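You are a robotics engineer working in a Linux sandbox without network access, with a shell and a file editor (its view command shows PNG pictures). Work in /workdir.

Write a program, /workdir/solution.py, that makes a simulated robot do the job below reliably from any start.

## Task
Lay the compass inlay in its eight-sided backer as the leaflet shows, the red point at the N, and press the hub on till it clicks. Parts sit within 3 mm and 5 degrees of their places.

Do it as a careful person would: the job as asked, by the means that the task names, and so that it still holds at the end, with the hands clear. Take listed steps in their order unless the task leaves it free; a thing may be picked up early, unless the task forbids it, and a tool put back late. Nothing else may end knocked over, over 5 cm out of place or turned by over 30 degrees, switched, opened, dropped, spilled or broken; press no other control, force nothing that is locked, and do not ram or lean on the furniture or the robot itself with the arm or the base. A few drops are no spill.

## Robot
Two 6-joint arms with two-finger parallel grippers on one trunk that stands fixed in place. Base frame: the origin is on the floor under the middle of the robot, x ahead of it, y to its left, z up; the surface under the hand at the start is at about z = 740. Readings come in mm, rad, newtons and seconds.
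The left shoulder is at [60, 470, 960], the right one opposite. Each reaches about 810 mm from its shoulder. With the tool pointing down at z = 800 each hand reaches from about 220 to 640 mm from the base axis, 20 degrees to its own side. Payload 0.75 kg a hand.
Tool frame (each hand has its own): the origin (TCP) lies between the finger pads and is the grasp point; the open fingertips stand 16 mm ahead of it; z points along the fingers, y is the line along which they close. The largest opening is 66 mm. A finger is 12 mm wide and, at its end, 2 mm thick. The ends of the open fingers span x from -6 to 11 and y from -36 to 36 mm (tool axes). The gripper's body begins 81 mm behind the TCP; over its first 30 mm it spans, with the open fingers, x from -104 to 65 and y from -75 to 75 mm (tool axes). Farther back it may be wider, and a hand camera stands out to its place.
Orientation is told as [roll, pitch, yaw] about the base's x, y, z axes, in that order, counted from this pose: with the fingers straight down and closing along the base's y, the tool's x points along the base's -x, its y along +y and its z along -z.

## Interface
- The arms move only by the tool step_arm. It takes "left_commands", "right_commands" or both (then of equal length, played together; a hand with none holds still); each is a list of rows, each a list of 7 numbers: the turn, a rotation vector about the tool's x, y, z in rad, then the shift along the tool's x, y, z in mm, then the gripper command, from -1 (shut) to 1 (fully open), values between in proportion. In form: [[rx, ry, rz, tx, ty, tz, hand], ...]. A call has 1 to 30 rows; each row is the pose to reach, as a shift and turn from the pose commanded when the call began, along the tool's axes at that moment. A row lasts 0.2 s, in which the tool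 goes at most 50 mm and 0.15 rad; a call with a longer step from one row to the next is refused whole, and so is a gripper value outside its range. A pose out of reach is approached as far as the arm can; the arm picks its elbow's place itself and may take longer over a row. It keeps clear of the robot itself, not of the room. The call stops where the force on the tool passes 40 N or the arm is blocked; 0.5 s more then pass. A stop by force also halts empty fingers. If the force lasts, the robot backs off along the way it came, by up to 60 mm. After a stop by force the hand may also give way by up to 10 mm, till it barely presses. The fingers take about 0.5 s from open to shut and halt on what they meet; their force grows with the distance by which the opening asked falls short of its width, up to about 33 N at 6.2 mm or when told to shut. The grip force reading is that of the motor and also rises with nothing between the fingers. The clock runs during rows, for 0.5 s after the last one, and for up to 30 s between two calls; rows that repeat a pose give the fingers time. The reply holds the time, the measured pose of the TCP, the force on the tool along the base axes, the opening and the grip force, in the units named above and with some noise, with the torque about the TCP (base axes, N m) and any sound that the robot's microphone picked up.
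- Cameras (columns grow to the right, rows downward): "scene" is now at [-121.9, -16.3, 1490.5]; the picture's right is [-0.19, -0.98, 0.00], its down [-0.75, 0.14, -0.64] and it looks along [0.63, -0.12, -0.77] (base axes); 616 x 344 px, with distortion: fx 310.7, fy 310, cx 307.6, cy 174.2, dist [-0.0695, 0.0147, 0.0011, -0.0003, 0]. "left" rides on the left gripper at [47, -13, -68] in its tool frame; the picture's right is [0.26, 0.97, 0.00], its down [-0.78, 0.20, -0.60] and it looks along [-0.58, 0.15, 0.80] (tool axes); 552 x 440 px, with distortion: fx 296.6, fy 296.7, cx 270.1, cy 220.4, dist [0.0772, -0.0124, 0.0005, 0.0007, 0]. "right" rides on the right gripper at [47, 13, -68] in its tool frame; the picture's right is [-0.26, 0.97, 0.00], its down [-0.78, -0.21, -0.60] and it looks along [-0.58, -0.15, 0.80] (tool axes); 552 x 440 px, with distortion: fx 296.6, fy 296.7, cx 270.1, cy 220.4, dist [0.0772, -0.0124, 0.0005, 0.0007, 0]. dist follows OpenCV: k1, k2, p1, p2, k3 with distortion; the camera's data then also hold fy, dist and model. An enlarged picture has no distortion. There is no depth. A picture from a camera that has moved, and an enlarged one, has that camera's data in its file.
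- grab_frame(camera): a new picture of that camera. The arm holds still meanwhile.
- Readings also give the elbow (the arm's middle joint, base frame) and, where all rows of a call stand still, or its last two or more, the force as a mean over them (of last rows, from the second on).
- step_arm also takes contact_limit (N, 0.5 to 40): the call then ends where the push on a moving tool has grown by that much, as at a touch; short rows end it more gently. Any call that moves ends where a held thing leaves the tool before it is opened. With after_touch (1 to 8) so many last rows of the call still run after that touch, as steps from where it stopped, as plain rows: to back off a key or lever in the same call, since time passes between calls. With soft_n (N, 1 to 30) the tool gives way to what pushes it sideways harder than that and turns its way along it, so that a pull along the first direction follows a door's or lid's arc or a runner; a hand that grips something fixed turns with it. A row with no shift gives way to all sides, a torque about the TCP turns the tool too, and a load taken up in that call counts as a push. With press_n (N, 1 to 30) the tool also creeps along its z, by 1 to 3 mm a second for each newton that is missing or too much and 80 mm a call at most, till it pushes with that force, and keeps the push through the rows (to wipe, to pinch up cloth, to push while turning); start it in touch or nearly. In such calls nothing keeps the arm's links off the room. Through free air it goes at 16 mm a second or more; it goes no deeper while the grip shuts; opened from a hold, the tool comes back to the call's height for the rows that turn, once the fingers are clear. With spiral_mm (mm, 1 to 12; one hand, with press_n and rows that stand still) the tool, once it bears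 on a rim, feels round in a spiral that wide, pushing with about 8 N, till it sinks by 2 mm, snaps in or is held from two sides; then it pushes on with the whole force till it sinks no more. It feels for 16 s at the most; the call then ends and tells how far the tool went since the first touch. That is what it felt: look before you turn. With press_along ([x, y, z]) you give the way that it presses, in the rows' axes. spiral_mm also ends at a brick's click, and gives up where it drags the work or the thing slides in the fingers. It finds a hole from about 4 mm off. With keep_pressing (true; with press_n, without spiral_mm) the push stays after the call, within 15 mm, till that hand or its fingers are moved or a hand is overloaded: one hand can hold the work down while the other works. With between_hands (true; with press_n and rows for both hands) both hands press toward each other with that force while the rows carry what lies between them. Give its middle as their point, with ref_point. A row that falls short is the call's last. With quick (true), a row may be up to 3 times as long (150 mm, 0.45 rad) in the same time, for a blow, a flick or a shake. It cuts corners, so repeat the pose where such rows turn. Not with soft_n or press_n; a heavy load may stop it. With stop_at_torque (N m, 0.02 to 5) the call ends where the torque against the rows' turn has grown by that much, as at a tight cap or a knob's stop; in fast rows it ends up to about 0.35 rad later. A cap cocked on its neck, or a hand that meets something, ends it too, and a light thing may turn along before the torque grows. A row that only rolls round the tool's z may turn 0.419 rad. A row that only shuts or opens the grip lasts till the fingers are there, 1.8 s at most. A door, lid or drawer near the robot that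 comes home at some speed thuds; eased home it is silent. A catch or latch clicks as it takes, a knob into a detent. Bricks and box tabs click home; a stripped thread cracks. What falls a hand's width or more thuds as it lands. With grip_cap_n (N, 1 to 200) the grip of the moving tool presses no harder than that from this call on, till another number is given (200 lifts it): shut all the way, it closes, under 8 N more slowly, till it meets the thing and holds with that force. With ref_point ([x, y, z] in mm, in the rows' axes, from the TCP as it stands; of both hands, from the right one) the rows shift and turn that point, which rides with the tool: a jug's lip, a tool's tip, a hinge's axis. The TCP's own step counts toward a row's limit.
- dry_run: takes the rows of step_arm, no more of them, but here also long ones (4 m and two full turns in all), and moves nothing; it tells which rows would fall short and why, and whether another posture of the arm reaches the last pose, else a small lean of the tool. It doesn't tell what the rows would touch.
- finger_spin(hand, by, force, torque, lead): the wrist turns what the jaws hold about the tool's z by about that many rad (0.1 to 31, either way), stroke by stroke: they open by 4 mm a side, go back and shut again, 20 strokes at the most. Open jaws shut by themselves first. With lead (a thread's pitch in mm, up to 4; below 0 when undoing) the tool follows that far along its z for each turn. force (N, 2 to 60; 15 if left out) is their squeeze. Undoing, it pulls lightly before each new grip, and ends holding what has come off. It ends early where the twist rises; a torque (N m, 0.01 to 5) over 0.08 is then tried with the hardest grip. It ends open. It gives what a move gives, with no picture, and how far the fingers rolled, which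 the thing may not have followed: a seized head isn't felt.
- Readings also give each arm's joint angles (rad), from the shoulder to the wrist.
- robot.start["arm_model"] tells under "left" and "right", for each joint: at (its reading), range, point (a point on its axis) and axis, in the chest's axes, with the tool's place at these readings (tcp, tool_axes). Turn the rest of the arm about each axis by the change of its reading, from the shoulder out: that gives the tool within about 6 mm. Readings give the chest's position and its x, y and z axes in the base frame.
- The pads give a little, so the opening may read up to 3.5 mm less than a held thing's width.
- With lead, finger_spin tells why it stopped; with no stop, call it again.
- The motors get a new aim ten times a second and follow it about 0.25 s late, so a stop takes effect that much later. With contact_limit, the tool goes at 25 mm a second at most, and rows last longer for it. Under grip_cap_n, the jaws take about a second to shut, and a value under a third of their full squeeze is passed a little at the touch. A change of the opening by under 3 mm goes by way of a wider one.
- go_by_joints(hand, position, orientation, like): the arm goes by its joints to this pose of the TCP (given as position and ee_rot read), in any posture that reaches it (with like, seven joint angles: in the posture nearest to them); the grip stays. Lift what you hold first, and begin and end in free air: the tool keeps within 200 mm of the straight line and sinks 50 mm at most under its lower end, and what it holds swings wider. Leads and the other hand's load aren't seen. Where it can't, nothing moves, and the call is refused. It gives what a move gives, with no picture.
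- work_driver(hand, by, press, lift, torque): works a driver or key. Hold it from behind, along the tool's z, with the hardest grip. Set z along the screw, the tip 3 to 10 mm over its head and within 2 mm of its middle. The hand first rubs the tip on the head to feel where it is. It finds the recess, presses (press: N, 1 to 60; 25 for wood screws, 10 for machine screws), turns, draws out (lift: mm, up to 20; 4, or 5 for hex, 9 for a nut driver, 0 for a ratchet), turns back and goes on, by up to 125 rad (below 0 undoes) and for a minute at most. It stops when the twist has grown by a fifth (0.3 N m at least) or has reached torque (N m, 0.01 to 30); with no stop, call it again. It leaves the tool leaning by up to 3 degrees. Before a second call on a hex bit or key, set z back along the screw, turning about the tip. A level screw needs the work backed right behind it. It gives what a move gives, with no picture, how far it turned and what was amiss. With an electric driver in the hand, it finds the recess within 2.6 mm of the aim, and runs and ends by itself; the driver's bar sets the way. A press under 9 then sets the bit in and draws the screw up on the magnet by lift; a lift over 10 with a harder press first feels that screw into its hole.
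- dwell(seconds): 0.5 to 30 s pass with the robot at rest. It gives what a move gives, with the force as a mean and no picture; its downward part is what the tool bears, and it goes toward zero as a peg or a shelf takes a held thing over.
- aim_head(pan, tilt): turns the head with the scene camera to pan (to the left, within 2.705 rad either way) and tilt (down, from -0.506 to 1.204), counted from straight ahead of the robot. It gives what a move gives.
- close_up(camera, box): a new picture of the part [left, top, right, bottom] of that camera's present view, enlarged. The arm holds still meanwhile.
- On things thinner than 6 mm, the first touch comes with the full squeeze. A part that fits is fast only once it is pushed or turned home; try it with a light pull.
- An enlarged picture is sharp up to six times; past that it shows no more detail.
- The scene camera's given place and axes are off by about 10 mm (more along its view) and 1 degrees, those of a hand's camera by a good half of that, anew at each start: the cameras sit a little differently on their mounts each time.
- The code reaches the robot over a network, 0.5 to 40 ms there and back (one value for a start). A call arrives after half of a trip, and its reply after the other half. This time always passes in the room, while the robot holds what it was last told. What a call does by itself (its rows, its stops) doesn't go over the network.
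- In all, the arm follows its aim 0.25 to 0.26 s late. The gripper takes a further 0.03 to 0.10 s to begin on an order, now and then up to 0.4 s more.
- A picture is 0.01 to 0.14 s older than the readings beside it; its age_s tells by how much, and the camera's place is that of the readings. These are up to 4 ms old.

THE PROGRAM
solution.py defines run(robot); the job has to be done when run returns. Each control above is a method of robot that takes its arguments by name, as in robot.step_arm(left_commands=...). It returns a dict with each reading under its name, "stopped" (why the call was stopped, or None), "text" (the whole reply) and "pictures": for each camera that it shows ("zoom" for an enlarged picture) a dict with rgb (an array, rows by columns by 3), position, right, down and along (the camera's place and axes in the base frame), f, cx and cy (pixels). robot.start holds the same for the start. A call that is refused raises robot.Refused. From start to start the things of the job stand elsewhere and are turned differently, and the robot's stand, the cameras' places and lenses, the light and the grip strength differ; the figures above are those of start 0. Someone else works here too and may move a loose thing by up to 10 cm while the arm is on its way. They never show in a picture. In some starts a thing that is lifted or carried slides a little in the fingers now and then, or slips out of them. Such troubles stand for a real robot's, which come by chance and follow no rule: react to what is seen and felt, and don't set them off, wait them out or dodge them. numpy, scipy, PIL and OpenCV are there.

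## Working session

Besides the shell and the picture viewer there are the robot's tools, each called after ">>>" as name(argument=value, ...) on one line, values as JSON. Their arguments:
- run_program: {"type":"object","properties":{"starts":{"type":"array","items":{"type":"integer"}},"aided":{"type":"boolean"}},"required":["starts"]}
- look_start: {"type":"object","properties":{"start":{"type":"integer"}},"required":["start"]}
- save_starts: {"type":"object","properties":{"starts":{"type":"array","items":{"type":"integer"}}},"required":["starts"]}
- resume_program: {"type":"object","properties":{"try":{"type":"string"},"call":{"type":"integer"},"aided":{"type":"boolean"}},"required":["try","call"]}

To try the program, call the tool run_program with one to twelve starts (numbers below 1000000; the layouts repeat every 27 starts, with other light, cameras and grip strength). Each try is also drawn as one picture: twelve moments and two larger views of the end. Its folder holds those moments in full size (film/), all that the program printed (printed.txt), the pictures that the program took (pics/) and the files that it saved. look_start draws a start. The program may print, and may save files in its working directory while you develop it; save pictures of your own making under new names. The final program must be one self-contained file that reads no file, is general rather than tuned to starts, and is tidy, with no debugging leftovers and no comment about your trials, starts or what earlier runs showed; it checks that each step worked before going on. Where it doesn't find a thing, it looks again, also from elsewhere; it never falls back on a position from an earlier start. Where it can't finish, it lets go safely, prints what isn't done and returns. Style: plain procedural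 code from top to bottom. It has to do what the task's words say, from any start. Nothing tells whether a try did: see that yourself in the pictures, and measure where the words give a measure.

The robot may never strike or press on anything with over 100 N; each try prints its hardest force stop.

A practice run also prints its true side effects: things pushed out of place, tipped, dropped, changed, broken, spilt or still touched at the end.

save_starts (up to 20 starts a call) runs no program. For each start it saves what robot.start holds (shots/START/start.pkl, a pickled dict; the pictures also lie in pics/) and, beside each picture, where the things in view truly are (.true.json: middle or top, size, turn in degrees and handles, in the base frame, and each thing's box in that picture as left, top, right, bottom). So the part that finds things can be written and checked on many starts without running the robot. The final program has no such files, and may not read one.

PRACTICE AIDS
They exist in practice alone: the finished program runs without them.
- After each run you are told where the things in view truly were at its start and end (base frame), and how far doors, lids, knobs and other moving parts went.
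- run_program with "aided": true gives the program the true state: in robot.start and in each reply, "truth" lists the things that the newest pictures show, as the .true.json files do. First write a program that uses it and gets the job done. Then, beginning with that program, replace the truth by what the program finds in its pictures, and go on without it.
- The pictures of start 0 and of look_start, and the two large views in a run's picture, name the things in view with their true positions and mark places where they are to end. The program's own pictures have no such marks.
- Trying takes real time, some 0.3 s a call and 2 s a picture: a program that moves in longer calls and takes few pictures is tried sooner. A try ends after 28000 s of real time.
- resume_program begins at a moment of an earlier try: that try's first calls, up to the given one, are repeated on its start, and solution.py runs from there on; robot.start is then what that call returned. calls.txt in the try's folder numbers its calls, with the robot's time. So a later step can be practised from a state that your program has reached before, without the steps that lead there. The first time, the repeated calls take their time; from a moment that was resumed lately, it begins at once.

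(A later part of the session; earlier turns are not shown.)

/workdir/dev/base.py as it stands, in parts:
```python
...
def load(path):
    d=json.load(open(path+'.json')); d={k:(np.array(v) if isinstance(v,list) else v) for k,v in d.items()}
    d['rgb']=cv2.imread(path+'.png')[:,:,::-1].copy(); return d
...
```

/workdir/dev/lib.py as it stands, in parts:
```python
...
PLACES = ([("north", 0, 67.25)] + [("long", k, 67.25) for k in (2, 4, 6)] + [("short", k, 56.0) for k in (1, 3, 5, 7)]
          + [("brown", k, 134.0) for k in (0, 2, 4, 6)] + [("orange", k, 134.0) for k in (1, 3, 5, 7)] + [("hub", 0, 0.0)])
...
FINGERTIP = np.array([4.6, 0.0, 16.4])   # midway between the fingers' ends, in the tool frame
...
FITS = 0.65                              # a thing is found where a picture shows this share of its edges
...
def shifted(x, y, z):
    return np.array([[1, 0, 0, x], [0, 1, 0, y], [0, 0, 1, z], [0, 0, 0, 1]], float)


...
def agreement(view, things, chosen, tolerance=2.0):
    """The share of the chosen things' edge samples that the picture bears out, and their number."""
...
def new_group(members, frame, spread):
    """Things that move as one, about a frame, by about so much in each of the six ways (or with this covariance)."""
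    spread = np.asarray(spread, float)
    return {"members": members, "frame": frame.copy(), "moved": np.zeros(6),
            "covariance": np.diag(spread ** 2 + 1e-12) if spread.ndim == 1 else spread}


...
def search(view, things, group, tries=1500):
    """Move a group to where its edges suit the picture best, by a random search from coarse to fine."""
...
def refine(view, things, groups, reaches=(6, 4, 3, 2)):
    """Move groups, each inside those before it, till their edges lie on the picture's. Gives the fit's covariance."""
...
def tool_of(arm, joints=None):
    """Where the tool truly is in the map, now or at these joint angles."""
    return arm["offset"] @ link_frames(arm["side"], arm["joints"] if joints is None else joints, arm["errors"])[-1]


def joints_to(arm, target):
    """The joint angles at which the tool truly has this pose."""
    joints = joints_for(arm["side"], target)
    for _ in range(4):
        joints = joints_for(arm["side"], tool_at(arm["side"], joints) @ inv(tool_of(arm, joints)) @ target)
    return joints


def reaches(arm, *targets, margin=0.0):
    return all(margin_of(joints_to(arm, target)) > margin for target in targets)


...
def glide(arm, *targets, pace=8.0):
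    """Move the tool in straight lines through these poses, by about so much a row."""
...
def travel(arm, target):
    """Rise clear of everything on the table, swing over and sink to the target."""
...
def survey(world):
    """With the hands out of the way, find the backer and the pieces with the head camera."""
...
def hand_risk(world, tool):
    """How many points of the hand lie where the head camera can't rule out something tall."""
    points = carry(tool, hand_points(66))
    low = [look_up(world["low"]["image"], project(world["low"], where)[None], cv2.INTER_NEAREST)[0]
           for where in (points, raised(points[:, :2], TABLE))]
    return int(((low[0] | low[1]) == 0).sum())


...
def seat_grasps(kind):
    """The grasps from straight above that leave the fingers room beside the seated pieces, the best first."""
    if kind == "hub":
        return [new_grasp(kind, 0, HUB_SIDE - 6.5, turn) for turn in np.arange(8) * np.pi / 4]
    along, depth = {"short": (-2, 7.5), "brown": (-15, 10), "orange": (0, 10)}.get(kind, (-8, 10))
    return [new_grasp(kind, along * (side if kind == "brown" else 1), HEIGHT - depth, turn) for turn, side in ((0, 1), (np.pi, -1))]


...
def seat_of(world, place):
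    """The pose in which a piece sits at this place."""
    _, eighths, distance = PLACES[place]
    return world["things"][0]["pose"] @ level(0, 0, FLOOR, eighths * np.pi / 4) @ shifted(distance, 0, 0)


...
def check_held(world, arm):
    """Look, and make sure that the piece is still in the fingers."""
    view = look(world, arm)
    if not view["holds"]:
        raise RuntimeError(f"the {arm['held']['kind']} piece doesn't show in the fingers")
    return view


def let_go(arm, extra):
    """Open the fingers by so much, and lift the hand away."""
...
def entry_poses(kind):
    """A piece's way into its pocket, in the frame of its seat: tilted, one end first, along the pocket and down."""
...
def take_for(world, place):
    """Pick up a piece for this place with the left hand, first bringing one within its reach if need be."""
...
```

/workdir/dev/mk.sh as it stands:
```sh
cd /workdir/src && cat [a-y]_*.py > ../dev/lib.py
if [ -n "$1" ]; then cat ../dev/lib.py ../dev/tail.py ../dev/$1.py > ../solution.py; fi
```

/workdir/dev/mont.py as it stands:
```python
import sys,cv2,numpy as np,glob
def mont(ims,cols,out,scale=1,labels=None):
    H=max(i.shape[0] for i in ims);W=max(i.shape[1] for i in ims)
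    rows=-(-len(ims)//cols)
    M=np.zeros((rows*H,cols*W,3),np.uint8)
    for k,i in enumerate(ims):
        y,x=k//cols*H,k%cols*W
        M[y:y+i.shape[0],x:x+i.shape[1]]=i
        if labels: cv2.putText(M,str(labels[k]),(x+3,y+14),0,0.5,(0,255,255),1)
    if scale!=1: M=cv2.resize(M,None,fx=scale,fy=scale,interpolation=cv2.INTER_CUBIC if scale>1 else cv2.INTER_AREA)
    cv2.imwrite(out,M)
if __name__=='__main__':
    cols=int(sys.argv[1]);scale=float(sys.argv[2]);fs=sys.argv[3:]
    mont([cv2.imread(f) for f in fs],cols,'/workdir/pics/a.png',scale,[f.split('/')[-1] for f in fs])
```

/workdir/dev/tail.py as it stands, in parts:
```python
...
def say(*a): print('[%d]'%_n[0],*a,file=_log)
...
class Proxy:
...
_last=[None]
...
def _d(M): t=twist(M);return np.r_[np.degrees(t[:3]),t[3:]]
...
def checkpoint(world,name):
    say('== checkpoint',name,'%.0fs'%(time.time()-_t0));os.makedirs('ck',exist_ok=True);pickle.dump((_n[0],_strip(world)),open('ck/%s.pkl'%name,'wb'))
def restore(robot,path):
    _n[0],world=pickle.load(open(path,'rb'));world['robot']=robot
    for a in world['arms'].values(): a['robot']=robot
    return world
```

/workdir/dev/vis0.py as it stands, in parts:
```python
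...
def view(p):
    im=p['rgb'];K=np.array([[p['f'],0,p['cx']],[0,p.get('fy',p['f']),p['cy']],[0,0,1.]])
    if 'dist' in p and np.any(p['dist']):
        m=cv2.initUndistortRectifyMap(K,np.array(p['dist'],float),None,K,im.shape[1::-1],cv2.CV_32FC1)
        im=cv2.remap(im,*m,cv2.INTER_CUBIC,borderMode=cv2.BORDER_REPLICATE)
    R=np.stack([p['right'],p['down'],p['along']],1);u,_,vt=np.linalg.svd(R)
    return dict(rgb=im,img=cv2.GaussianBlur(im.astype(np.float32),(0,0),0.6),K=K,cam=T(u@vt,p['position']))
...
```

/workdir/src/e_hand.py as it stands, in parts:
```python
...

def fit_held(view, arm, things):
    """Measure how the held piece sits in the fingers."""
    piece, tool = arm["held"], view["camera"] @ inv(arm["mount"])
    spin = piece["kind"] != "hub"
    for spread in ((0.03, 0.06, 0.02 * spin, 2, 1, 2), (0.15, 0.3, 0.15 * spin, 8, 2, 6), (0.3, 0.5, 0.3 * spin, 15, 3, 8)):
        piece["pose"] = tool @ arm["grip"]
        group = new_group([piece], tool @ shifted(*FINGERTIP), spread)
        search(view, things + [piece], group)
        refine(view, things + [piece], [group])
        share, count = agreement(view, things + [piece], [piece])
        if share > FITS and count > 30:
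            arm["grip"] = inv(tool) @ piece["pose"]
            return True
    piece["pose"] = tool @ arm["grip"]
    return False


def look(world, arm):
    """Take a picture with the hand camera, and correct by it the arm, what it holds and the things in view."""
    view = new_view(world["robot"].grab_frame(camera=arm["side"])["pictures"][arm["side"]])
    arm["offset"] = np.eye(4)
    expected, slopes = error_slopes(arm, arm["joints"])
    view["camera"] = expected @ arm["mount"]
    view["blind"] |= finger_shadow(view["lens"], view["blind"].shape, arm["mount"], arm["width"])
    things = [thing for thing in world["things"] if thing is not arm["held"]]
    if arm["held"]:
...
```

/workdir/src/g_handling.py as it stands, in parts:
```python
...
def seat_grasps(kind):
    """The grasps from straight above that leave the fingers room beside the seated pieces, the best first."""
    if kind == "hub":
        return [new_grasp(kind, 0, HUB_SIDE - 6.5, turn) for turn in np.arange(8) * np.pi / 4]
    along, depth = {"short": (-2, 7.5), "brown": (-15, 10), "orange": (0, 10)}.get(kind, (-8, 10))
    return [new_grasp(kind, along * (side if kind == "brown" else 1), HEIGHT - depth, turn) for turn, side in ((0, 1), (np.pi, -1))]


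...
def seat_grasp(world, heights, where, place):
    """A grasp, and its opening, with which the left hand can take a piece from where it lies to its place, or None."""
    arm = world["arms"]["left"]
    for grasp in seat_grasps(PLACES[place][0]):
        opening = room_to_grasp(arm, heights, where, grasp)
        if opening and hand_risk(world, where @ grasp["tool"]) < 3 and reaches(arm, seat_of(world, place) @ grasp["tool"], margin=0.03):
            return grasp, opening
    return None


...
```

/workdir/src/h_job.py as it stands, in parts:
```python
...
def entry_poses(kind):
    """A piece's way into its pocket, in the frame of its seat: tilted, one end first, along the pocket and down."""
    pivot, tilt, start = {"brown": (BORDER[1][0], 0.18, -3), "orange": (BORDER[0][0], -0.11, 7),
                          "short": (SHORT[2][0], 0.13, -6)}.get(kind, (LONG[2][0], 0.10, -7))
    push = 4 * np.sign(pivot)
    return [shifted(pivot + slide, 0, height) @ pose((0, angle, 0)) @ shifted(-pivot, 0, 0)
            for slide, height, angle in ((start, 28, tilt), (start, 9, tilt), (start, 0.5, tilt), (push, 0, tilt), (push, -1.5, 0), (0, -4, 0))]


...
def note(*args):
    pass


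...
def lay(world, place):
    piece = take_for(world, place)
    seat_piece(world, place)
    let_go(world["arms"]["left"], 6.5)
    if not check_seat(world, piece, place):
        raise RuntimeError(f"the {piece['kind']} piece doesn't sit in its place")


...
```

>>> resume_program(try="014_start1", call=142)

```text
start 1: the program ran to its end; ended at 702 s after 148 calls; force stops 0; side effects: rose border0 is still touched; picture: runs/015_start1/film.png
truly, at the start (base frame, mm): north point middle [568.0, 206.0, 751.0], turned -93.0 degrees; long point middle [644.0, 281.0, 751.0], turned -95.0 degrees; long point middle [624.0, 346.0, 751.0], turned -87.0 degrees; long point middle [653.0, 457.0, 751.0], turned -161.0 degrees; short point middle [428.0, 230.0, 751.0], turned -94.0 degrees; short point middle [505.0, 346.0, 751.0], turned -121.0 degrees; short point middle [329.0, 240.0, 751.0], turned 163.0 degrees; short point middle [519.0, 438.0, 751.0], turned -112.0 degrees; brown border piece middle [470.0, -223.0, 751.0], turned 7.0 degrees; orange border piece middle [621.0, -240.0, 751.0], turned -2.0 degrees; brown border piece middle [320.0, -125.0, 751.0], turned -52.0 degrees; orange border piece middle [375.0, -411.0, 751.0], turned 174.0 degrees; brown border piece middle [472.0, -279.0, 751.0], turned 1.0 degrees; orange border piece middle [319.0, -262.0, 751.0], turned 176.0 degrees; brown border piece middle [659.0, -374.0, 751.0], turned -71.0 degrees; orange border piece middle [569.0, -445.0, 751.0], turned 77.0 degrees
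truly, at the end (base frame, mm): north point middle [460.0, 174.0, 763.0], turned -90.0 degrees; long point middle [392.0, 107.0, 763.0], turned -179.0 degrees; long point middle [392.0, 241.0, 763.0], turned 0.0 degrees; long point middle [324.0, 174.0, 763.0], turned 90.0 degrees; short point middle [352.0, 134.0, 763.0], turned 135.0 degrees; short point middle [431.0, 134.0, 763.0], turned -135.0 degrees; short point middle [432.0, 213.0, 763.0], turned -45.0 degrees; short point middle [353.0, 212.0, 763.0], turned 45.0 degrees; brown border piece middle [391.0, 307.0, 774.0], turned 0.0 degrees; orange border piece middle [621.0, -240.0, 751.0], turned -2.0 degrees; brown border piece middle [526.0, 173.0, 763.0], turned -90.0 degrees; orange border piece middle [375.0, -411.0, 751.0], turned 174.0 degrees; brown border piece middle [472.0, -279.0, 751.0], turned 1.0 degrees; orange border piece middle [319.0, -262.0, 751.0], turned 176.0 degrees; brown border piece middle [659.0, -374.0, 751.0], turned -71.0 degrees; orange border piece middle [569.0, -445.0, 751.0], turned 77.0 degrees
~~~^^^^^^^^^^^^^^
  File "solution.py", line 1227, in seat_piece
    glide(arm, *path[2:], pace=2)
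    ~~~~~^^^^^^^^^^^^^^^^^^^^^^^^
  File "solution.py", line 497, in glide
    raise RuntimeError(f"a move is out of the {arm['side']} arm's reach")
RuntimeError: a move is out of the left arm's reach
```

```bash
cd /workdir; cat runs/015_start1/log.txt
```

```text
[142] == checkpoint 3 81s
[142] pick l long [643 268  -1  -5] lean [-7.  0.] at [-8.  0.  9.] open 52.0
[145]   look l found 1  off [-0.  0. -0.] [-0.  -0.1  0. ]
[148]   w 28.7 of 30.1
[149]   look l found 0  off [-0.  0. -0.] [-0.  0. -0.] held True w 28.7 chg [ 0.1 -0.   0.2 -0.  -0.1 -0.1]
[149] put [576 336   0 -90]
[153] pick l long [576 336   0 -90] lean [0. 0.] at [-8.   0.  11.6] open 52.0
[155]   look l found 3  off [-0.1  0.   0.2] [ 0.1 -0.1 -0.1]
[158]   w 28.8 of 30.1
[160]   look l found 2  off [-0.1 -0.2  0.1] [0.2 0.  0.1] held True w 28.8 chg [-0.4 -0.6  0.1  0.4 -0.3 -0.6]
[161]   over [ 0.2  5.8 -0.1 -7.1 -0.2 13.1] F [0.9, 0.5, 1.7]
[162]   in [ 0.  -0.3  0.   2.  -0.3 -1.9] F [3.0, -3.6, -0.8]
[165]   look l found 3 stale off [0.1 0.2 0.1] [ 0.3  0.3 -0. ]
[165]   check -0.27 -1.08 0.45 [  1. 293.]
[165] == checkpoint 4 121s
[177] survey 18 backer [390 163   0  -1] missing [] 130s
[177] pick l short [ 323  393    0 -135] lean [0. 0.] at [-2.   0.  14.1] open 45.0
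[179]   look l found 3  off [-0.1 -0.1 -0. ] [ 0.1  0.2 -0.1]
[183]   w 21.4 of 23.2
[186]   look l found 3  off [ 0.2 -0.2 -0.1] [-0.1 -0.4 -0.1] held True w 21.4 chg [-0.3 -0.5  0.2 -0.  -0.3 -0.4]
[187]   over [ 0.1  7.5 -0.  -5.4  0.6 12.8] F [0.0, -0.1, 0.9]
[188]   in [-0.1 -0.2 -0.1  0.6  0.1 -1.3] F [-1.4, 0.2, 11.0]
[191]   look l found 3  off [ 0.1 -0.  -0. ] [-0.  -0.3  0.1]
[191]   check 0.27 -1.0 0.38 [  0.9 295. ]
[191] == checkpoint 5 157s
[191] pick l short [519 426   0 -23] lean [0. 0.] at [-2.   0.  14.1] open 45.0
[193]   look l found 5  off [ 0.1 -0.1 -0. ] [-0.1  0.3  0.1]
[196]   w 22.8 of 23.2
[199]   look l found 1  off [ 0.  -0.  -0.1] [ 0.1 -0.   0.3] held True w 22.8 chg [ 0.5  0.7  0.1 -0.1  0.3 -0.6]
[200]   over [-0.1  7.3  0.  -4.4  0.1 12. ] F [0.7, -0.4, 1.9]
[201]   in [-0.1  0.3 -0.1 -1.3 -0.  -1. ] F [-5.1, 3.4, 11.2]
[204]   look l found 1  off [ 0.1  0.1 -0. ] [ 0.1 -0.1  0.1]
[204]   check 1.99 0.2 1.08 [  0.9 332. ]
[204] == checkpoint 6 179s
[204] pick l short [419 463  -1   0] lean [0. 0.] at [-2.   0.  14.1] open 45.0
[206]   look l found 2  off [ 0. -0. -0.] [0.  0.4 0.4]
[210]   w 21.9 of 23.2
[212]   look l found 1  off [-0.1  0.2 -0. ] [-0.2  0.1  0.1] held True w 21.9 chg [-0.4  0.5 -0.1  1.4 -0.3  0.4]
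[213]   over [-0.   7.4 -0.1 -6.3 -0.4 11.9] F [0.5, -0.1, 0.8]
[214]   in [-0.   0.2  0.2  1.   0.4 -1.4] F [-2.0, 1.2, 13.6]
[217]   look l found 1  off [-0. -0.  0.] [-0.   0.1  0.3]
[217]   check 0.81 -1.25 0.47 [  1. 300.]
[217] == checkpoint 7 201s
[217] pick l short [505 334   0 -31] lean [0. 0.] at [-2.   0.  14.1] open 45.0
[219]   look l found 2  off [-0.2  0.2  0.1] [ 0.4 -0.   0.5]
[222]   w 21.5 of 23.2
[224]   look l found 1  off [-0.1 -0.  -0. ] [-0.1 -0.2  0.2] held True w 21.5 chg [-7.2  1.8  0.8 -1.3 -3.   0.7]
[225]   over [-0.   7.5  0.  -6.3 -0.4 12.7] F [1.1, -0.4, 1.1]
[226]   in [-0.1  0.  -0.1  1.3 -2.1  1.3] F [-0.1, 0.3, 4.8]
[229]   look l found 1  off [-0.1 -0.  -0.1] [-0.1 -0.1  0.4]
[229]   check 1.7 -0.14 0.39 [  0.9 276. ]
[229] == checkpoint 8 224s
[232] pick r brown [ 316 -135   -1   37] lean [0. 0.] at [0.  0.  9.6] open 54.0
[235]   look r found 2  off [ 0.1 -0.1  0.1] [ 0.   0.1 -0.3]
[238]   w 31.1 of 31.8
[239]   look r found 1  off [0. 0. 0.] [-0.  -0.  -0.3] held True w 31.1 chg [-0.2  0.2 -0.2 -0.   0.9 -1. ]
[239] put [282 -14   0  45]
[247] pick l brown [281 -16   0  45] lean [0. 0.] at [ -0.  -15.   11.6] open 54.0
[250]   look l found 2  off [ 0.2 -0.1 -0. ] [-0.  -0.2 -0.1]
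[253]   w 31.3 of 31.8
[256]   look l found 2  off [-0.2  0.  -0. ] [0.3 0.1 0.5] held True w 31.3 chg [ 0.9 -0.6  0.6  0.2  0.2 -1.4]
[257]   over [-0.  10.  -0.3 -3.3  0.1 12.9] F [0.6, -0.1, 0.1]
[259]   in [-0.3 -0.3  0.   1.4 -0.8 -0.1] F [4.0, -3.1, 1.9]
[262]   look l found 2  off [ 0.  -0.1  0. ] [-0.2 -0.1  0.2]
[262]   check -0.07 -0.53 0.18 [  1. 110.]
[262] == checkpoint 9 282s
[266] pick r brown [ 465 -235   -2   96] lean [0. 0.] at [0.  0.  9.6] open 54.0
[269]   look r found 3  off [-0.1  0.   0.1] [ 0.5 -0.3 -0.3]
[272]   w 31.4 of 31.8
[273]   look r found 2  off [-0. -0.  0.] [ 0.1 -0.1 -0.3] held True w 31.4 chg [-0.1 -0.  -0.1  0.   0.7 -1. ]
[273] put [282 -14   0  45]
[281] pick l brown [282 -14   0  45] lean [0. 0.] at [ -0.  -15.   11.6] open 54.0
[284]   look l found 2  off [ 0.2 -0.1 -0. ] [-0.1 -0.4 -0.2]
[287]   w 31.3 of 31.8
[289]   look l found 2  off [-0.  -0.1  0.1] [-0.3  0.3  0.4] held True w 31.3 chg [ 1.  -0.3  0.6  0.1  0.5 -1.2]
[290]   over [ 0.3 10.2  0.1 -2.3  1.  11. ] F [0.7, -1.0, -0.4]
[290] Traceback (most recent call last):
  File "solution.py", line 1364, in run
    checkpoint(world,str(place));lay(world,place)
                                 ~~~^^^^^^^^^^^^^
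  File "solution.py", line 1282, in lay
    seat_piece(world, place)
    ~~~~~~~~~~^^^^^^^^^^^^^^
  File "solution.py", line 1227, in seat_piece
    glide(arm, *path[2:], pace=2)
    ~~~~~^^^^^^^^^^^^^^^^^^^^^^^^
  File "solution.py", line 497, in glide
    raise RuntimeError(f"a move is out of the {arm['side']} arm's reach")
RuntimeError: a move is out of the left arm's reach
```

```bash
cd /workdir; cat > dev/t1.py <<'E'
import sys,pickle;sys.path.insert(0,'/workdir/dev')
from lib import *
np.set_printoptions(suppress=True,precision=2,linewidth=200)
n,w=pickle.load(open('/workdir/runs/015_start1/ck/9.pkl','rb'));arm=w['arms']['left']
for place in range(17):
    k=PLACES[place][0]
    for g in seat_grasps(k)[:2]:
        J=np.array([joints_to(arm,seat_of(w,place)@e@g['tool']) for e in entry_poses(k)])
        print(place,k,'%.2f'%min(map(margin_of,J)),J[0],J[-1])
E
python3 dev/t1.py
```

```text
0 north 0.39 [0.63 0.72 1.33 0.05 1.19 0.6 ] [ 0.65  0.74  1.42 -0.01  0.99  0.64]
0 north 0.39 [ 0.63  0.7   1.37  0.06  1.17 -2.55] [ 0.65  0.72  1.45  0.    0.97 -2.5 ]
1 long 0.42 [0.58 0.42 1.88 0.11 0.81 2.06] [ 0.61  0.52  1.85 -0.01  0.78  2.18]
1 long 0.41 [ 0.6   0.42  1.87  0.11  0.8  -1.06] [ 0.63  0.52  1.85 -0.    0.77 -0.95]
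2 long 0.38 [ 0.86  0.4   1.92 -0.11  0.77 -2.22] [ 0.83  0.5   1.89  0.    0.76 -2.33]
2 long 0.40 [ 0.85  0.41  1.89 -0.12  0.79  0.92] [ 0.82  0.52  1.86 -0.01  0.77  0.82]
3 long 0.41 [ 0.85  0.69  1.37 -0.08  1.16 -0.7 ] [ 0.83  0.72  1.45 -0.01  0.97 -0.75]
3 long 0.42 [ 0.84  0.68  1.39 -0.08  1.16  2.43] [ 0.81  0.72  1.47 -0.01  0.97  2.38]
4 short 0.55 [0.55 0.57 1.6  0.14 1.02 1.25] [ 0.6   0.63  1.64 -0.01  0.89  1.39]
4 short 0.56 [ 0.56  0.56  1.62  0.15  1.01 -1.89] [ 0.62  0.62  1.65  0.    0.88 -1.75]
5 short -0.11 [0.71 0.33 2.02 0.02 0.67 3.04] [0.72 0.47 1.94 0.   0.75 3.06]
5 short 0.27 [ 0.72  0.35  2.    0.    0.67 -0.08] [ 0.72  0.49  1.91 -0.01  0.75 -0.06]
6 short 0.56 [ 0.91  0.54  1.65 -0.16  0.97 -1.36] [ 0.86  0.6   1.68 -0.    0.86 -1.51]
6 short 0.57 [ 0.9   0.54  1.65 -0.17  0.99  1.77] [ 0.84  0.61  1.67 -0.01  0.88  1.62]
7 short 0.32 [ 0.74  0.78  1.2  -0.02  1.29 -0.05] [ 0.74  0.76  1.37 -0.01  1.02 -0.05]
7 short -0.14 [ 0.74  0.76  1.24 -0.01  1.28  3.09] [ 0.73  0.74  1.41 -0.    1.01  3.08]
8 brown -0.03 [0.55 1.12 0.57 0.09 1.63 2.11] [ 0.58  0.97  0.96 -0.01  1.22  2.15]
8 brown 0.09 [ 0.52  1.02  0.76  0.08  1.52 -1.07] [ 0.55  0.91  1.08 -0.    1.15 -1.03]
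9 brown -0.10 [ 0.34  0.35  2.02  0.26  0.74 -3.  ] [ 0.44  0.46  1.97  0.    0.72 -2.72]
9 brown 0.31 [0.37 0.3  2.11 0.25 0.69 0.17] [ 0.47  0.42  2.06 -0.01  0.68  0.47]
10 brown 0.25 [ 1.06  0.26  2.18 -0.28  0.63 -0.31] [ 0.96  0.39  2.11 -0.01  0.64 -0.61]
10 brown 0.05 [ 1.09  0.31  2.09 -0.26  0.69  2.84] [ 0.99  0.43  2.03 -0.    0.7   2.56]
11 brown 0.15 [ 0.97  0.96  0.87 -0.11  1.47  0.99] [ 0.93  0.88  1.14 -0.01  1.13  0.93]
11 brown 0.08 [ 0.94  1.03  0.74 -0.11  1.53 -2.2 ] [ 0.9   0.93  1.04  0.    1.18 -2.25]
12 orange 0.02 [ 0.47  0.59  1.57 -0.13  0.96  2.9 ] [ 0.44  0.67  1.55 -0.    0.93  2.79]
12 orange 0.49 [ 0.48  0.61  1.54 -0.14  0.96 -0.23] [ 0.45  0.69  1.53 -0.01  0.93 -0.34]
13 orange 0.28 [ 0.72  0.26  2.17 -0.01  0.82 -1.64] [ 0.71  0.31  2.25  0.    0.58 -1.66]
13 orange 0.29 [ 0.7   0.27  2.16 -0.02  0.84  1.49] [ 0.69  0.32  2.24 -0.01  0.59  1.48]
14 orange 0.53 [0.99 0.58 1.61 0.12 0.95 0.12] [ 1.03  0.65  1.6  -0.01  0.9   0.24]
14 orange -0.12 [ 0.98  0.56  1.64  0.14  0.94 -3.03] [ 1.02  0.63  1.63  0.    0.89 -2.91]
15 orange 0.11 [ 0.74  0.93  0.92 -0.    1.19  1.51] [ 0.74  1.07  0.75 -0.01  1.33  1.52]
15 orange 0.12 [ 0.75  0.92  0.95  0.    1.17 -1.62] [ 0.75  1.06  0.78 -0.    1.3  -1.62]
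16 hub 0.54 [0.7  0.56 1.58 0.06 1.09 0.66] [ 0.73  0.6   1.66 -0.01  0.89  0.72]
16 hub 0.54 [0.7  0.56 1.59 0.06 1.09 1.44] [ 0.72  0.59  1.67 -0.01  0.89  1.5 ]
```

```bash
cd /workdir; cd runs/015_start1/dbg; python3 /workdir/dev/mont.py 3 0.8 0165.jpg 0204.jpg 0224.jpg 0229.jpg 0256.jpg 0262.jpg
```

```text
(no output)
```

View /workdir/pics/a.png

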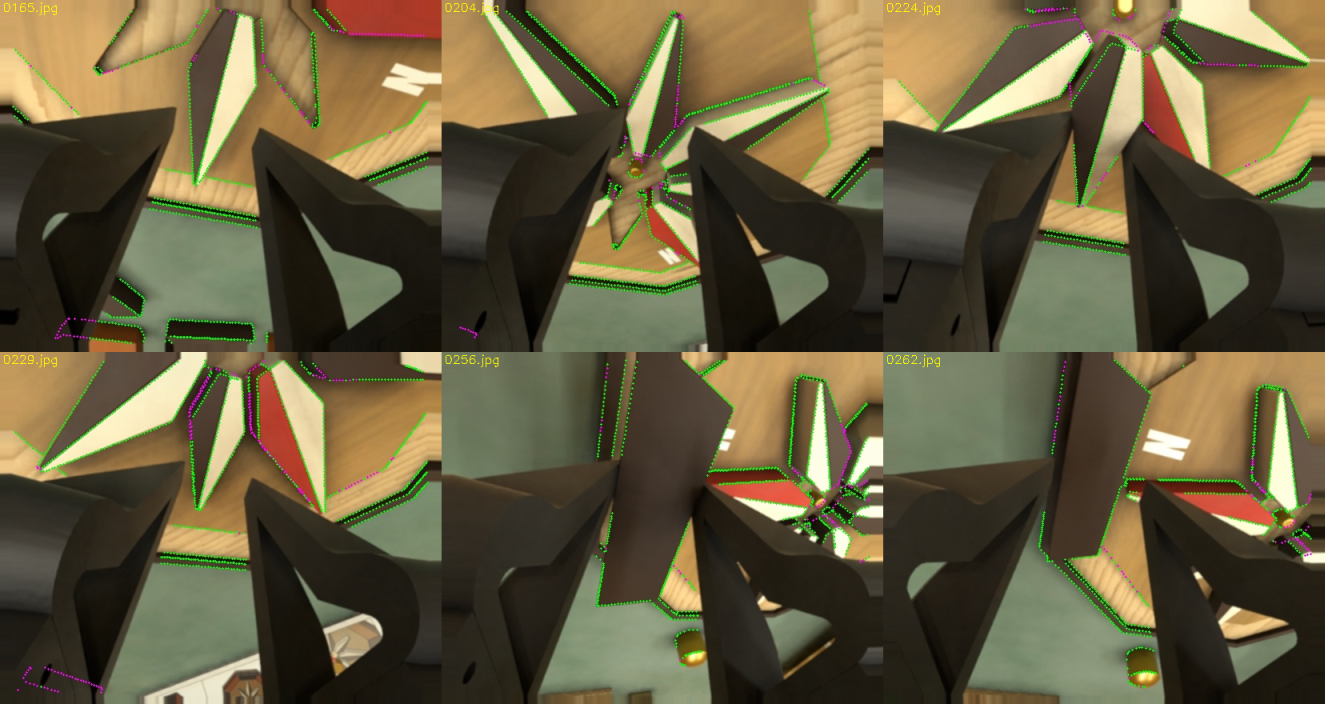

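```bash
cd /workdir; python3 - <<'E'
s=open('src/e_hand.py').read()
a=s.index('def fit_held');b=s.index('def look(')
s=s[:a]+'''def fit_held(view, arm, things):
    """Measure how the held piece sits in the fingers: it may have slid along the pads, or tipped between them."""
    piece, tool, fits = arm["held"], view["camera"] @ inv(arm["mount"]), []
    spin = piece["kind"] != "hub"
    for spread in ((0.012, 0.03, 0.02 * spin, 1.5, 0.7, 1.5), (0.015, 0.2, 0.04 * spin, 6, 0.8, 4), (0.02, 0.5, 0.08 * spin, 14, 1, 8)):
        piece["pose"] = tool @ arm["grip"]
        group = new_group([piece], tool @ shifted(*FINGERTIP), spread)
        search(view, things + [piece], group)
        refine(view, things + [piece], [group])
        share, count = agreement(view, things + [piece], [piece])
        fits.append((share * (count > 30) - 0.06 * len(fits), piece["pose"]))
        if fits[-1][0] > 0.82:
            break
    share, found = max(fits, key=lambda fit: fit[0])
    note("held", [fit[0] for fit in fits])
    if share > FITS - 0.1:
        arm["grip"] = inv(tool) @ found
    piece["pose"] = tool @ arm["grip"]
    return share > FITS - 0.1


'''+s[b:]
open('src/e_hand.py','w').write(s)
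s=open('src/g_handling.py').read()
s=s.replace('''        if opening and hand_risk(world, where @ grasp["tool"]) < 3 and reaches(arm, seat_of(world, place) @ grasp["tool"], margin=0.03):
''','''        entry = [seat_of(world, place) @ step @ grasp["tool"] for step in entry_poses(PLACES[place][0])]
        if opening and hand_risk(world, where @ grasp["tool"]) < 3 and reaches(arm, *entry, margin=0.03):
''')
open('src/g_handling.py','w').write(s)
s=open('src/h_job.py').read()
s=s.replace('''    pivot, tilt, start = {"brown"''','''    if kind == "hub":
        return [shifted(0, 0, height) for height in (34, 24, 0, -4)]
    pivot, tilt, start = {"brown"''')
open('src/h_job.py','w').write(s)
E
cat > dev/main2.py <<'E'
def run(robot):
    robot=Proxy(robot)
    try:
        world=restore(robot,'/workdir/runs/015_start1/ck/9.pkl')
        for place in range(9,16):
            checkpoint(world,str(place));lay(world,place)
        checkpoint(world,'16')
    except Exception: say(traceback.format_exc());print(traceback.format_exc()[-300:])
E
sh dev/mk.sh main2
```

```text
(no output)
```

>>> resume_program(try="015_start1", call=262)

```text
start 1: the program ran to its end; ended at 765 s after 56 calls; force stops 0; side effects: rose border2 is still touched; picture: runs/016_start1/film.png
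truly, at the start (base frame, mm): north point middle [568.0, 206.0, 751.0], turned -93.0 degrees; long point middle [644.0, 281.0, 751.0], turned -95.0 degrees; long point middle [624.0, 346.0, 751.0], turned -87.0 degrees; long point middle [653.0, 457.0, 751.0], turned -161.0 degrees; short point middle [428.0, 230.0, 751.0], turned -94.0 degrees; short point middle [505.0, 346.0, 751.0], turned -121.0 degrees; short point middle [329.0, 240.0, 751.0], turned 163.0 degrees; short point middle [519.0, 438.0, 751.0], turned -112.0 degrees; brown border piece middle [470.0, -223.0, 751.0], turned 7.0 degrees; orange border piece middle [621.0, -240.0, 751.0], turned -2.0 degrees; brown border piece middle [320.0, -125.0, 751.0], turned -52.0 degrees; orange border piece middle [375.0, -411.0, 751.0], turned 174.0 degrees; brown border piece middle [472.0, -279.0, 751.0], turned 1.0 degrees; orange border piece middle [319.0, -262.0, 751.0], turned 176.0 degrees; brown border piece middle [659.0, -374.0, 751.0], turned -71.0 degrees; orange border piece middle [569.0, -445.0, 751.0], turned 77.0 degrees
truly, at the end (base frame, mm): long point middle [392.0, 106.0, 763.0], turned -180.0 degrees; long point middle [392.0, 241.0, 763.0], turned 1.0 degrees; long point middle [324.0, 174.0, 763.0], turned 90.0 degrees; short point middle [352.0, 134.0, 763.0], turned 135.0 degrees; short point middle [353.0, 212.0, 763.0], turned 45.0 degrees; orange border piece middle [621.0, -240.0, 751.0], turned -2.0 degrees; brown border piece middle [335.0, -118.0, 751.0], turned -54.0 degrees; orange border piece middle [375.0, -411.0, 751.0], turned 174.0 degrees; brown border piece middle [299.0, -33.0, 751.0], turned -22.0 degrees; orange border piece middle [319.0, -262.0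, 751.0], turned 176.0 degrees; brown border piece middle [659.0, -374.0, 751.0], turned -71.0 degrees; orange border piece middle [569.0, -445.0, 751.0], turned 77.0 degrees; inlay backer middle [392.0, 174.0, 751.0], turned -90.0 degrees; red grooved board middle [407.0, -630.0, 752.0], turned 0.0 degrees; beige grooved board middle [577.0, -585.0, 752.0], turned -91.0 degrees; grey grooved board middle [577.0, -675.0, 752.0], turned -89.0 degrees
 piece, *way)
    ~~~~~~~^^^^^^^^^^^^^^^^^^^^^^^^^
  File "solution.py", line 1337, in g
    r=f(*a,**k)
  File "solution.py", line 1075, in pick_up
    raise RuntimeError(f"the fingers don't get down beside the {piece['kind']} piece")
RuntimeError: the fingers don't get down beside the brown piece
```

```bash
cd /workdir; grep -v "look.*[0-9] *\]$" runs/016_start1/log.txt
```

```text
[262] == checkpoint 9 167s
[266] pick r brown [ 465 -235   -2   96] lean [0. 0.] at [0.  0.  9.6] open 54.0
[272]   w 30.7 of 31.8
[273]   held [1.]
[273] put [282 -14   0  45]
[281] pick l brown [282 -15   0  45] lean [0. 0.] at [ 0.  15.  11.6] open 54.0
[288]   w 31.2 of 31.8
[290]   held [1.]
[291]   over [ 0.3 10.4 -0.1 -2.7  1.4 11.1] F [0.4, -0.2, 1.0]
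[293]   in [-0.   0.1 -0.3 -0.7 -0.8 -1.3] F [-4.6, 3.1, 10.8]
[296]   check -0.68 -1.14 0.54 [  0.9 127. ]
[296] == checkpoint 10 229s
[299] pick r brown [ 466 -292   -3   91] lean [0. 0.] at [0.  0.  9.6] open 54.0
[305]   w 31.1 of 31.8
[306]   held [1.]
[306] put [296 -42   0  68]
[314] pick l brown [296 -42   0  68] lean [0. 0.] at [ -0.  -15.   11.6] open 54.0
[318] Traceback (most recent call last):
  File "solution.py", line 1371, in run
    checkpoint(world,str(place));lay(world,place)
                                 ~~~^^^^^^^^^^^^^
  File "solution.py", line 1288, in lay
    piece = take_for(world, place)
  File "solution.py", line 1281, in take_for
    pick_up(world, arm, piece, *way)
    ~~~~~~~^^^^^^^^^^^^^^^^^^^^^^^^^
  File "solution.py", line 1337, in g
    r=f(*a,**k)
  File "solution.py", line 1075, in pick_up
    raise RuntimeError(f"the fingers don't get down beside the {piece['kind']} piece")
RuntimeError: the fingers don't get down beside the brown piece
```

```bash
cd /workdir; sed -n '/checkpoint 9/,$p' runs/016_start1/log.txt | grep -v "^ " | cut -c1-150;  cd runs/016_start1/dbg; ls; python3 /workdir/dev/mont.py 3 0.8 $(ls | tail -6)
```

```text
[262] == checkpoint 9 167s
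[266] pick r brown [ 465 -235   -2   96] lean [0. 0.] at [0.  0.  9.6] open 54.0
[269]   look r found 3  off [-0.1 -0.   0.1] [ 0.5 -0.2 -0.4]
[272]   w 30.7 of 31.8
[273]   held [1.]
[273]   look r found 2  off [-0. -0.  0.] [ 0.1 -0.3 -0.1] held True w 30.7 chg [-0.2 -0.1 -0.1 -0.   0.7 -0.7]
[273] put [282 -14   0  45]
[281] pick l brown [282 -15   0  45] lean [0. 0.] at [ 0.  15.  11.6] open 54.0
[284]   look l found 3  off [ 0.4 -0.1  0. ] [ 0.1 -0.3 -0.4]
[288]   w 31.2 of 31.8
[290]   held [1.]
[290]   look l found 2  off [ 0.1 -0.6 -0.1] [-0.3 -0.3 -0.4] held True w 31.2 chg [ 1.   0.8  0.4 -0.4  0.1 -1.6]
[291]   over [ 0.3 10.4 -0.1 -2.7  1.4 11.1] F [0.4, -0.2, 1.0]
[293]   in [-0.   0.1 -0.3 -0.7 -0.8 -1.3] F [-4.6, 3.1, 10.8]
[296]   look l found 2  off [0.1 0.1 0. ] [ 0.2 -0.4  0.4]
[296]   check -0.68 -1.14 0.54 [  0.9 127. ]
[296] == checkpoint 10 229s
[299] pick r brown [ 466 -292   -3   91] lean [0. 0.] at [0.  0.  9.6] open 54.0
[302]   look r found 2  off [-0.1  0.1 -0. ] [-0.3 -0.3 -0.7]
[305]   w 31.1 of 31.8
[306]   held [1.]
[306]   look r found 1  off [ 0. -0.  0.] [-0.4 -0.  -0.3] held True w 31.1 chg [-0.2  0.1 -0.3 -0.1  0.2 -1.1]
[306] put [296 -42   0  68]
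[314] pick l brown [296 -42   0  68] lean [0. 0.] at [ -0.  -15.   11.6] open 54.0
[317]   look l found 2  off [ 0.3 -0.1  0. ] [-0.3 -0.5  0.7]
[318] Traceback (most recent call last):
RuntimeError: the fingers don't get down beside the brown piece

0269.jpg
0273.jpg
0284.jpg
0290.jpg
0296.jpg
0302.jpg
0306.jpg
0317.jpg
```

View /workdir/pics/a.png

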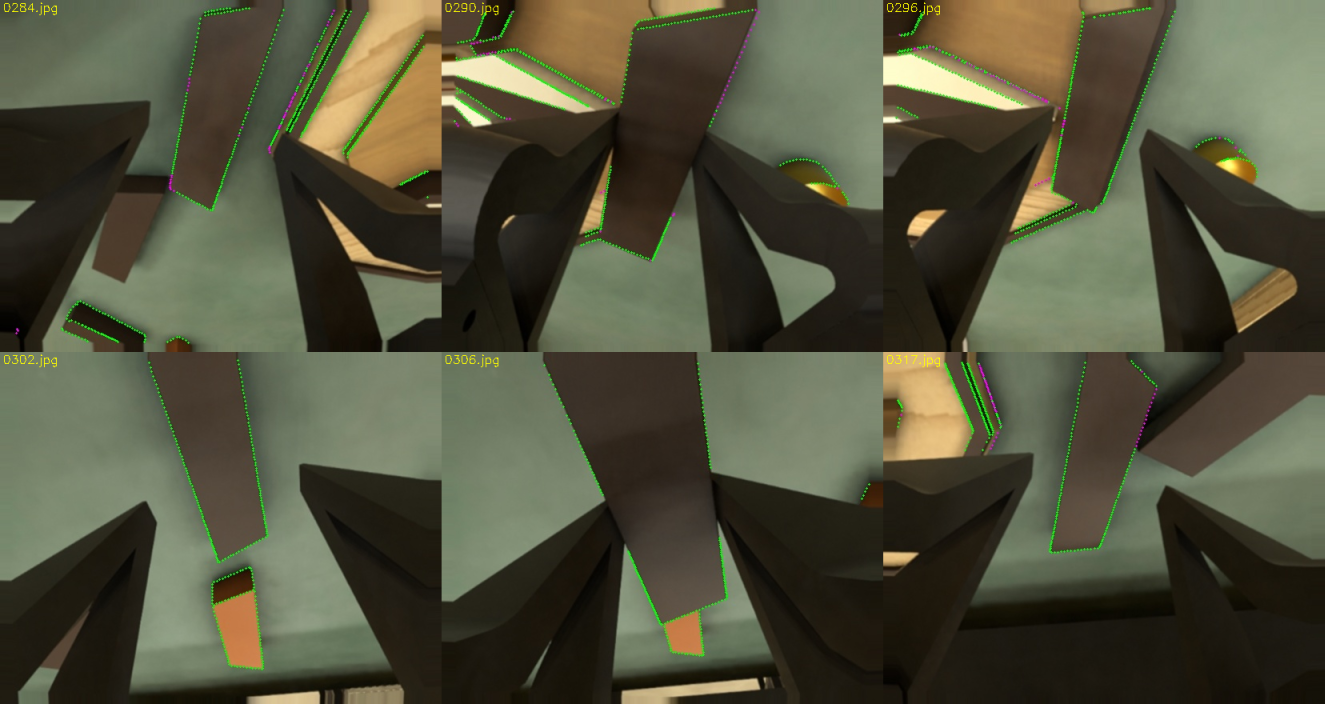

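View /workdir/runs/016_start1/film.png

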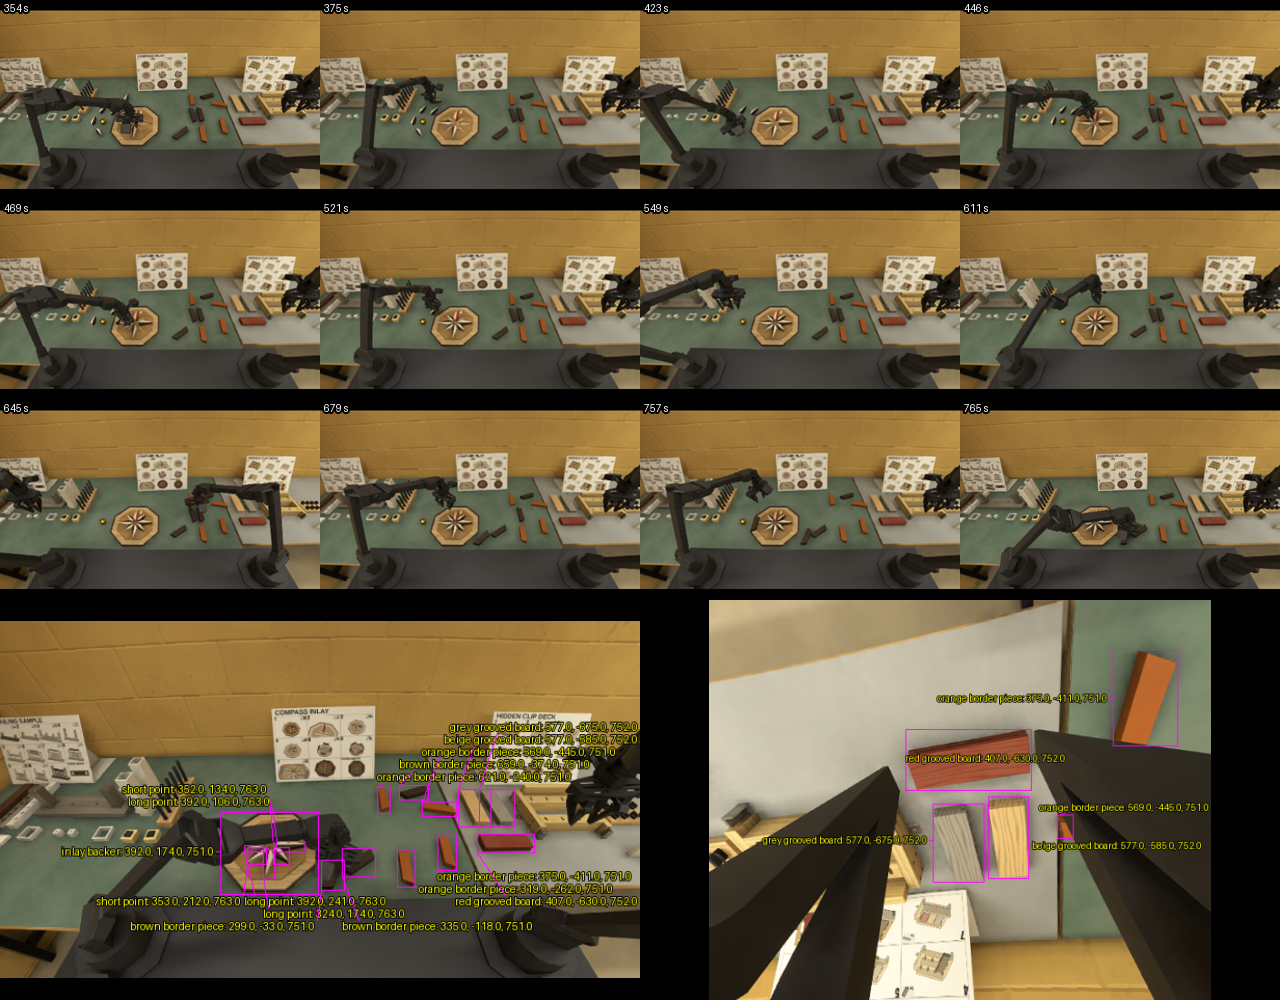

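```bash
cd /workdir; diff <(head -262 runs/015_start1/calls.txt) <(head -262 runs/016_start1/calls.txt) | head; head -3 runs/016_start1/calls.txt; ls runs/016_start1/pics | head -5; ls runs/016_start1/pics | wc -l
```

```text
152,262c152,262
< 152 378.9 s step_arm
< 153 380.8 s step_arm
< 154 382.5 s step_arm
< 155 382.6 s grab_frame
< 156 384.9 s step_arm
< 157 386.2 s step_arm
< 158 388.1 s step_arm
< 159 392.5 s step_arm
< 160 392.5 s grab_frame
1 2.4 s go_by_joints
2 4.7 s go_by_joints
3 5.8 s aim_head
307_left.json
307_left.png
315_right.json
315_right.png
319_right.json
18
```

```bash
cd /workdir; paste <(sed -n '140,180p;226,250p' runs/015_start1/calls.txt) <(sed -n '140,180p;226,250p' runs/016_start1/calls.txt) | awk '{print $1,$2,$4,"|",$6,$8}' | pr -3 -t -w 170; wc -l runs/01[3-6]_start1/calls.txt; cat runs/016_start1/printed.txt | head
```

```text
140 352.1 step_arm | 352.1 step_arm			 162 400.9 step_arm | 400.5 step_arm			  229 542.2 grab_frame | 541.4 grab_frame
141 353.8 step_arm | 353.8 step_arm			 163 402.5 step_arm | 401.8 step_arm			  230 544.5 step_arm | 543.7 step_arm
142 353.8 grab_frame | 353.8 grab_frame			 164 404.0 step_arm | 403.4 step_arm			  231 549.6 step_arm | 548.9 step_arm
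143 361.0 step_arm | 361.0 step_arm			 165 404.0 grab_frame | 403.4 grab_frame		  232 551.5 go_by_joints | 550.7 go_by_joints
144 363.4 step_arm | 363.4 step_arm			 166 405.6 step_arm | 405.0 step_arm			  233 558.1 step_arm | 557.4 step_arm
145 363.4 grab_frame | 363.4 grab_frame			 167 411.2 step_arm | 410.6 step_arm			  234 560.7 step_arm | 559.9 step_arm
146 365.9 step_arm | 365.9 step_arm			 168 413.1 go_by_joints | 412.4 go_by_joints		  235 560.7 grab_frame | 559.9 grab_frame
147 367.2 step_arm | 367.2 step_arm			 169 413.1 grab_frame | 412.4 grab_frame		  236 563.0 step_arm | 562.2 step_arm
148 369.1 step_arm | 369.1 step_arm			 170 413.1 close_up | 412.5 close_up			  237 564.3 step_arm | 563.5 step_arm
149 369.1 grab_frame | 369.1 grab_frame			 171 413.1 close_up | 412.5 close_up			  238 566.3 step_arm | 565.5 step_arm
150 375.4 step_arm | 375.4 step_arm			 172 413.2 close_up | 412.5 close_up			  239 566.3 grab_frame | 565.5 grab_frame
151 377.1 step_arm | 377.1 step_arm			 173 413.2 close_up | 412.5 close_up			  240 570.6 step_arm | 567.0 step_arm
152 378.9 step_arm | 378.4 step_arm			 174 413.2 close_up | 412.6 close_up			  241 572.3 step_arm | 568.7 step_arm
153 380.8 step_arm | 380.4 step_arm			 175 413.2 close_up | 412.6 close_up			  242 573.6 step_arm | 570.0 step_arm
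154 382.5 step_arm | 382.1 step_arm			 176 413.3 close_up | 412.6 close_up			  243 575.6 step_arm | 572.0 step_arm
155 382.6 grab_frame | 382.1 grab_frame			 177 413.3 close_up | 412.6 close_up			  244 576.5 step_arm | 572.7 step_arm
156 384.9 step_arm | 384.4 step_arm			 178 421.6 step_arm | 420.9 step_arm			  245 583.1 step_arm | 579.3 step_arm
157 386.2 step_arm | 385.7 step_arm			 179 421.6 grab_frame | 420.9 grab_frame		  246 584.0 step_arm | 580.2 step_arm
158 388.1 step_arm | 387.7 step_arm			 180 423.8 step_arm | 423.1 step_arm			  247 585.9 go_by_joints | 581.6 go_by_joints
159 392.5 step_arm | 392.1 step_arm			 226 538.9 step_arm | 538.1 step_arm			  248 592.5 step_arm | 588.3 step_arm
160 392.5 grab_frame | 392.1 grab_frame			 227 540.6 step_arm | 539.9 step_arm			  249 597.5 step_arm | 593.2 step_arm
161 394.9 step_arm | 394.5 step_arm			 228 542.2 step_arm | 541.4 step_arm			  250 597.5 grab_frame | 593.2 grab_frame
  197 runs/013_start1/calls.txt
  142 runs/014_start1/calls.txt
  290 runs/015_start1/calls.txt
  318 runs/016_start1/calls.txt
  947 total
 piece, *way)
    ~~~~~~~^^^^^^^^^^^^^^^^^^^^^^^^^
  File "solution.py", line 1337, in g
    r=f(*a,**k)
  File "solution.py", line 1075, in pick_up
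    raise RuntimeError(f"the fingers don't get down beside the {piece['kind']} piece")
RuntimeError: the fingers don't get down beside the brown piece
```

```bash
cd /workdir; cat > dev/main2.py <<'E'
def run(robot):
    robot=Proxy(robot)
    try:
        world=restore(robot,'/workdir/runs/014_start1/ck/0.pkl')
        arm=world['arms']['left'];place=16
        hub=take_for(world,16);check_held(world,arm)
        travel(arm,seat_of(world,place)@shifted(0,0,38)@inv(arm['grip']));check_held(world,arm)
        hub['pose']=hub['pose']
        T=lambda z:seat_of(world,place)@shifted(0,0,z)@inv(arm['grip'])
        say('grip',_d(arm['grip']),_d(inv(seat_of(world,place))@tool_of(arm)@arm['grip']))
        for z in (20,10,7,4,1,-2,-6,-10,-15,-20,-25,-30,-20,-10,0,4,8,12,16):
            glide(arm,T(z),pace=3);say('cmd',z);note('in',arm,world,place)
            if z==-30: check_held(world,arm)
        check_held(world,arm);say(_last[0]['text'])
        let_go(arm,10);survey(world)
    except Exception: say(traceback.format_exc());print(traceback.format_exc()[-300:])
E
sh dev/mk.sh main2
```

```text
(no output)
```

>>> resume_program(try="014_start1", call=103)

```text
start 1: the program ran to its end; ended at 307 s after 43 calls; force stops 0; side effects: none; picture: runs/017_start1/film.png
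truly, at the start (base frame, mm): north point middle [568.0, 206.0, 751.0], turned -93.0 degrees; long point middle [644.0, 281.0, 751.0], turned -95.0 degrees; long point middle [624.0, 346.0, 751.0], turned -87.0 degrees; long point middle [653.0, 457.0, 751.0], turned -161.0 degrees; short point middle [428.0, 230.0, 751.0], turned -94.0 degrees; short point middle [505.0, 346.0, 751.0], turned -121.0 degrees; short point middle [329.0, 240.0, 751.0], turned 163.0 degrees; short point middle [519.0, 438.0, 751.0], turned -112.0 degrees; brown border piece middle [470.0, -223.0, 751.0], turned 7.0 degrees; orange border piece middle [621.0, -240.0, 751.0], turned -2.0 degrees; brown border piece middle [320.0, -125.0, 751.0], turned -52.0 degrees; orange border piece middle [375.0, -411.0, 751.0], turned 174.0 degrees; brown border piece middle [472.0, -279.0, 751.0], turned 1.0 degrees; orange border piece middle [319.0, -262.0, 751.0], turned 176.0 degrees; brown border piece middle [659.0, -374.0, 751.0], turned -71.0 degrees; orange border piece middle [569.0, -445.0, 751.0], turned 77.0 degrees
truly, at the end (base frame, mm): north point middle [575.0, 476.0, 751.0], turned -157.0 degrees; long point middle [644.0, 281.0, 751.0], turned -95.0 degrees; long point middle [624.0, 346.0, 751.0], turned -87.0 degrees; long point middle [653.0, 457.0, 751.0], turned -161.0 degrees; short point middle [419.0, 473.0, 751.0], turned -89.0 degrees; short point middle [505.0, 346.0, 751.0], turned -121.0 degrees; short point middle [323.0, 404.0, 751.0], turned 136.0 degrees; short point middle [519.0, 438.0, 751.0], turned -112.0 degrees; brown border piece middle [470.0, -223.0, 751.0], turned 7.0 degrees; orange border piece middle [621.0, -240.0, 751.0], turned -2.0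 degrees; brown border piece middle [320.0, -125.0, 751.0], turned -52.0 degrees; orange border piece middle [375.0, -411.0, 751.0], turned 174.0 degrees; brown border piece middle [472.0, -279.0, 751.0], turned 1.0 degrees; orange border piece middle [319.0, -262.0, 751.0], turned 176.0 degrees; brown border piece middle [659.0, -374.0, 751.0], turned -71.0 degrees; orange border piece middle [569.0, -445.0, 751.0], turned 77.0 degrees
```

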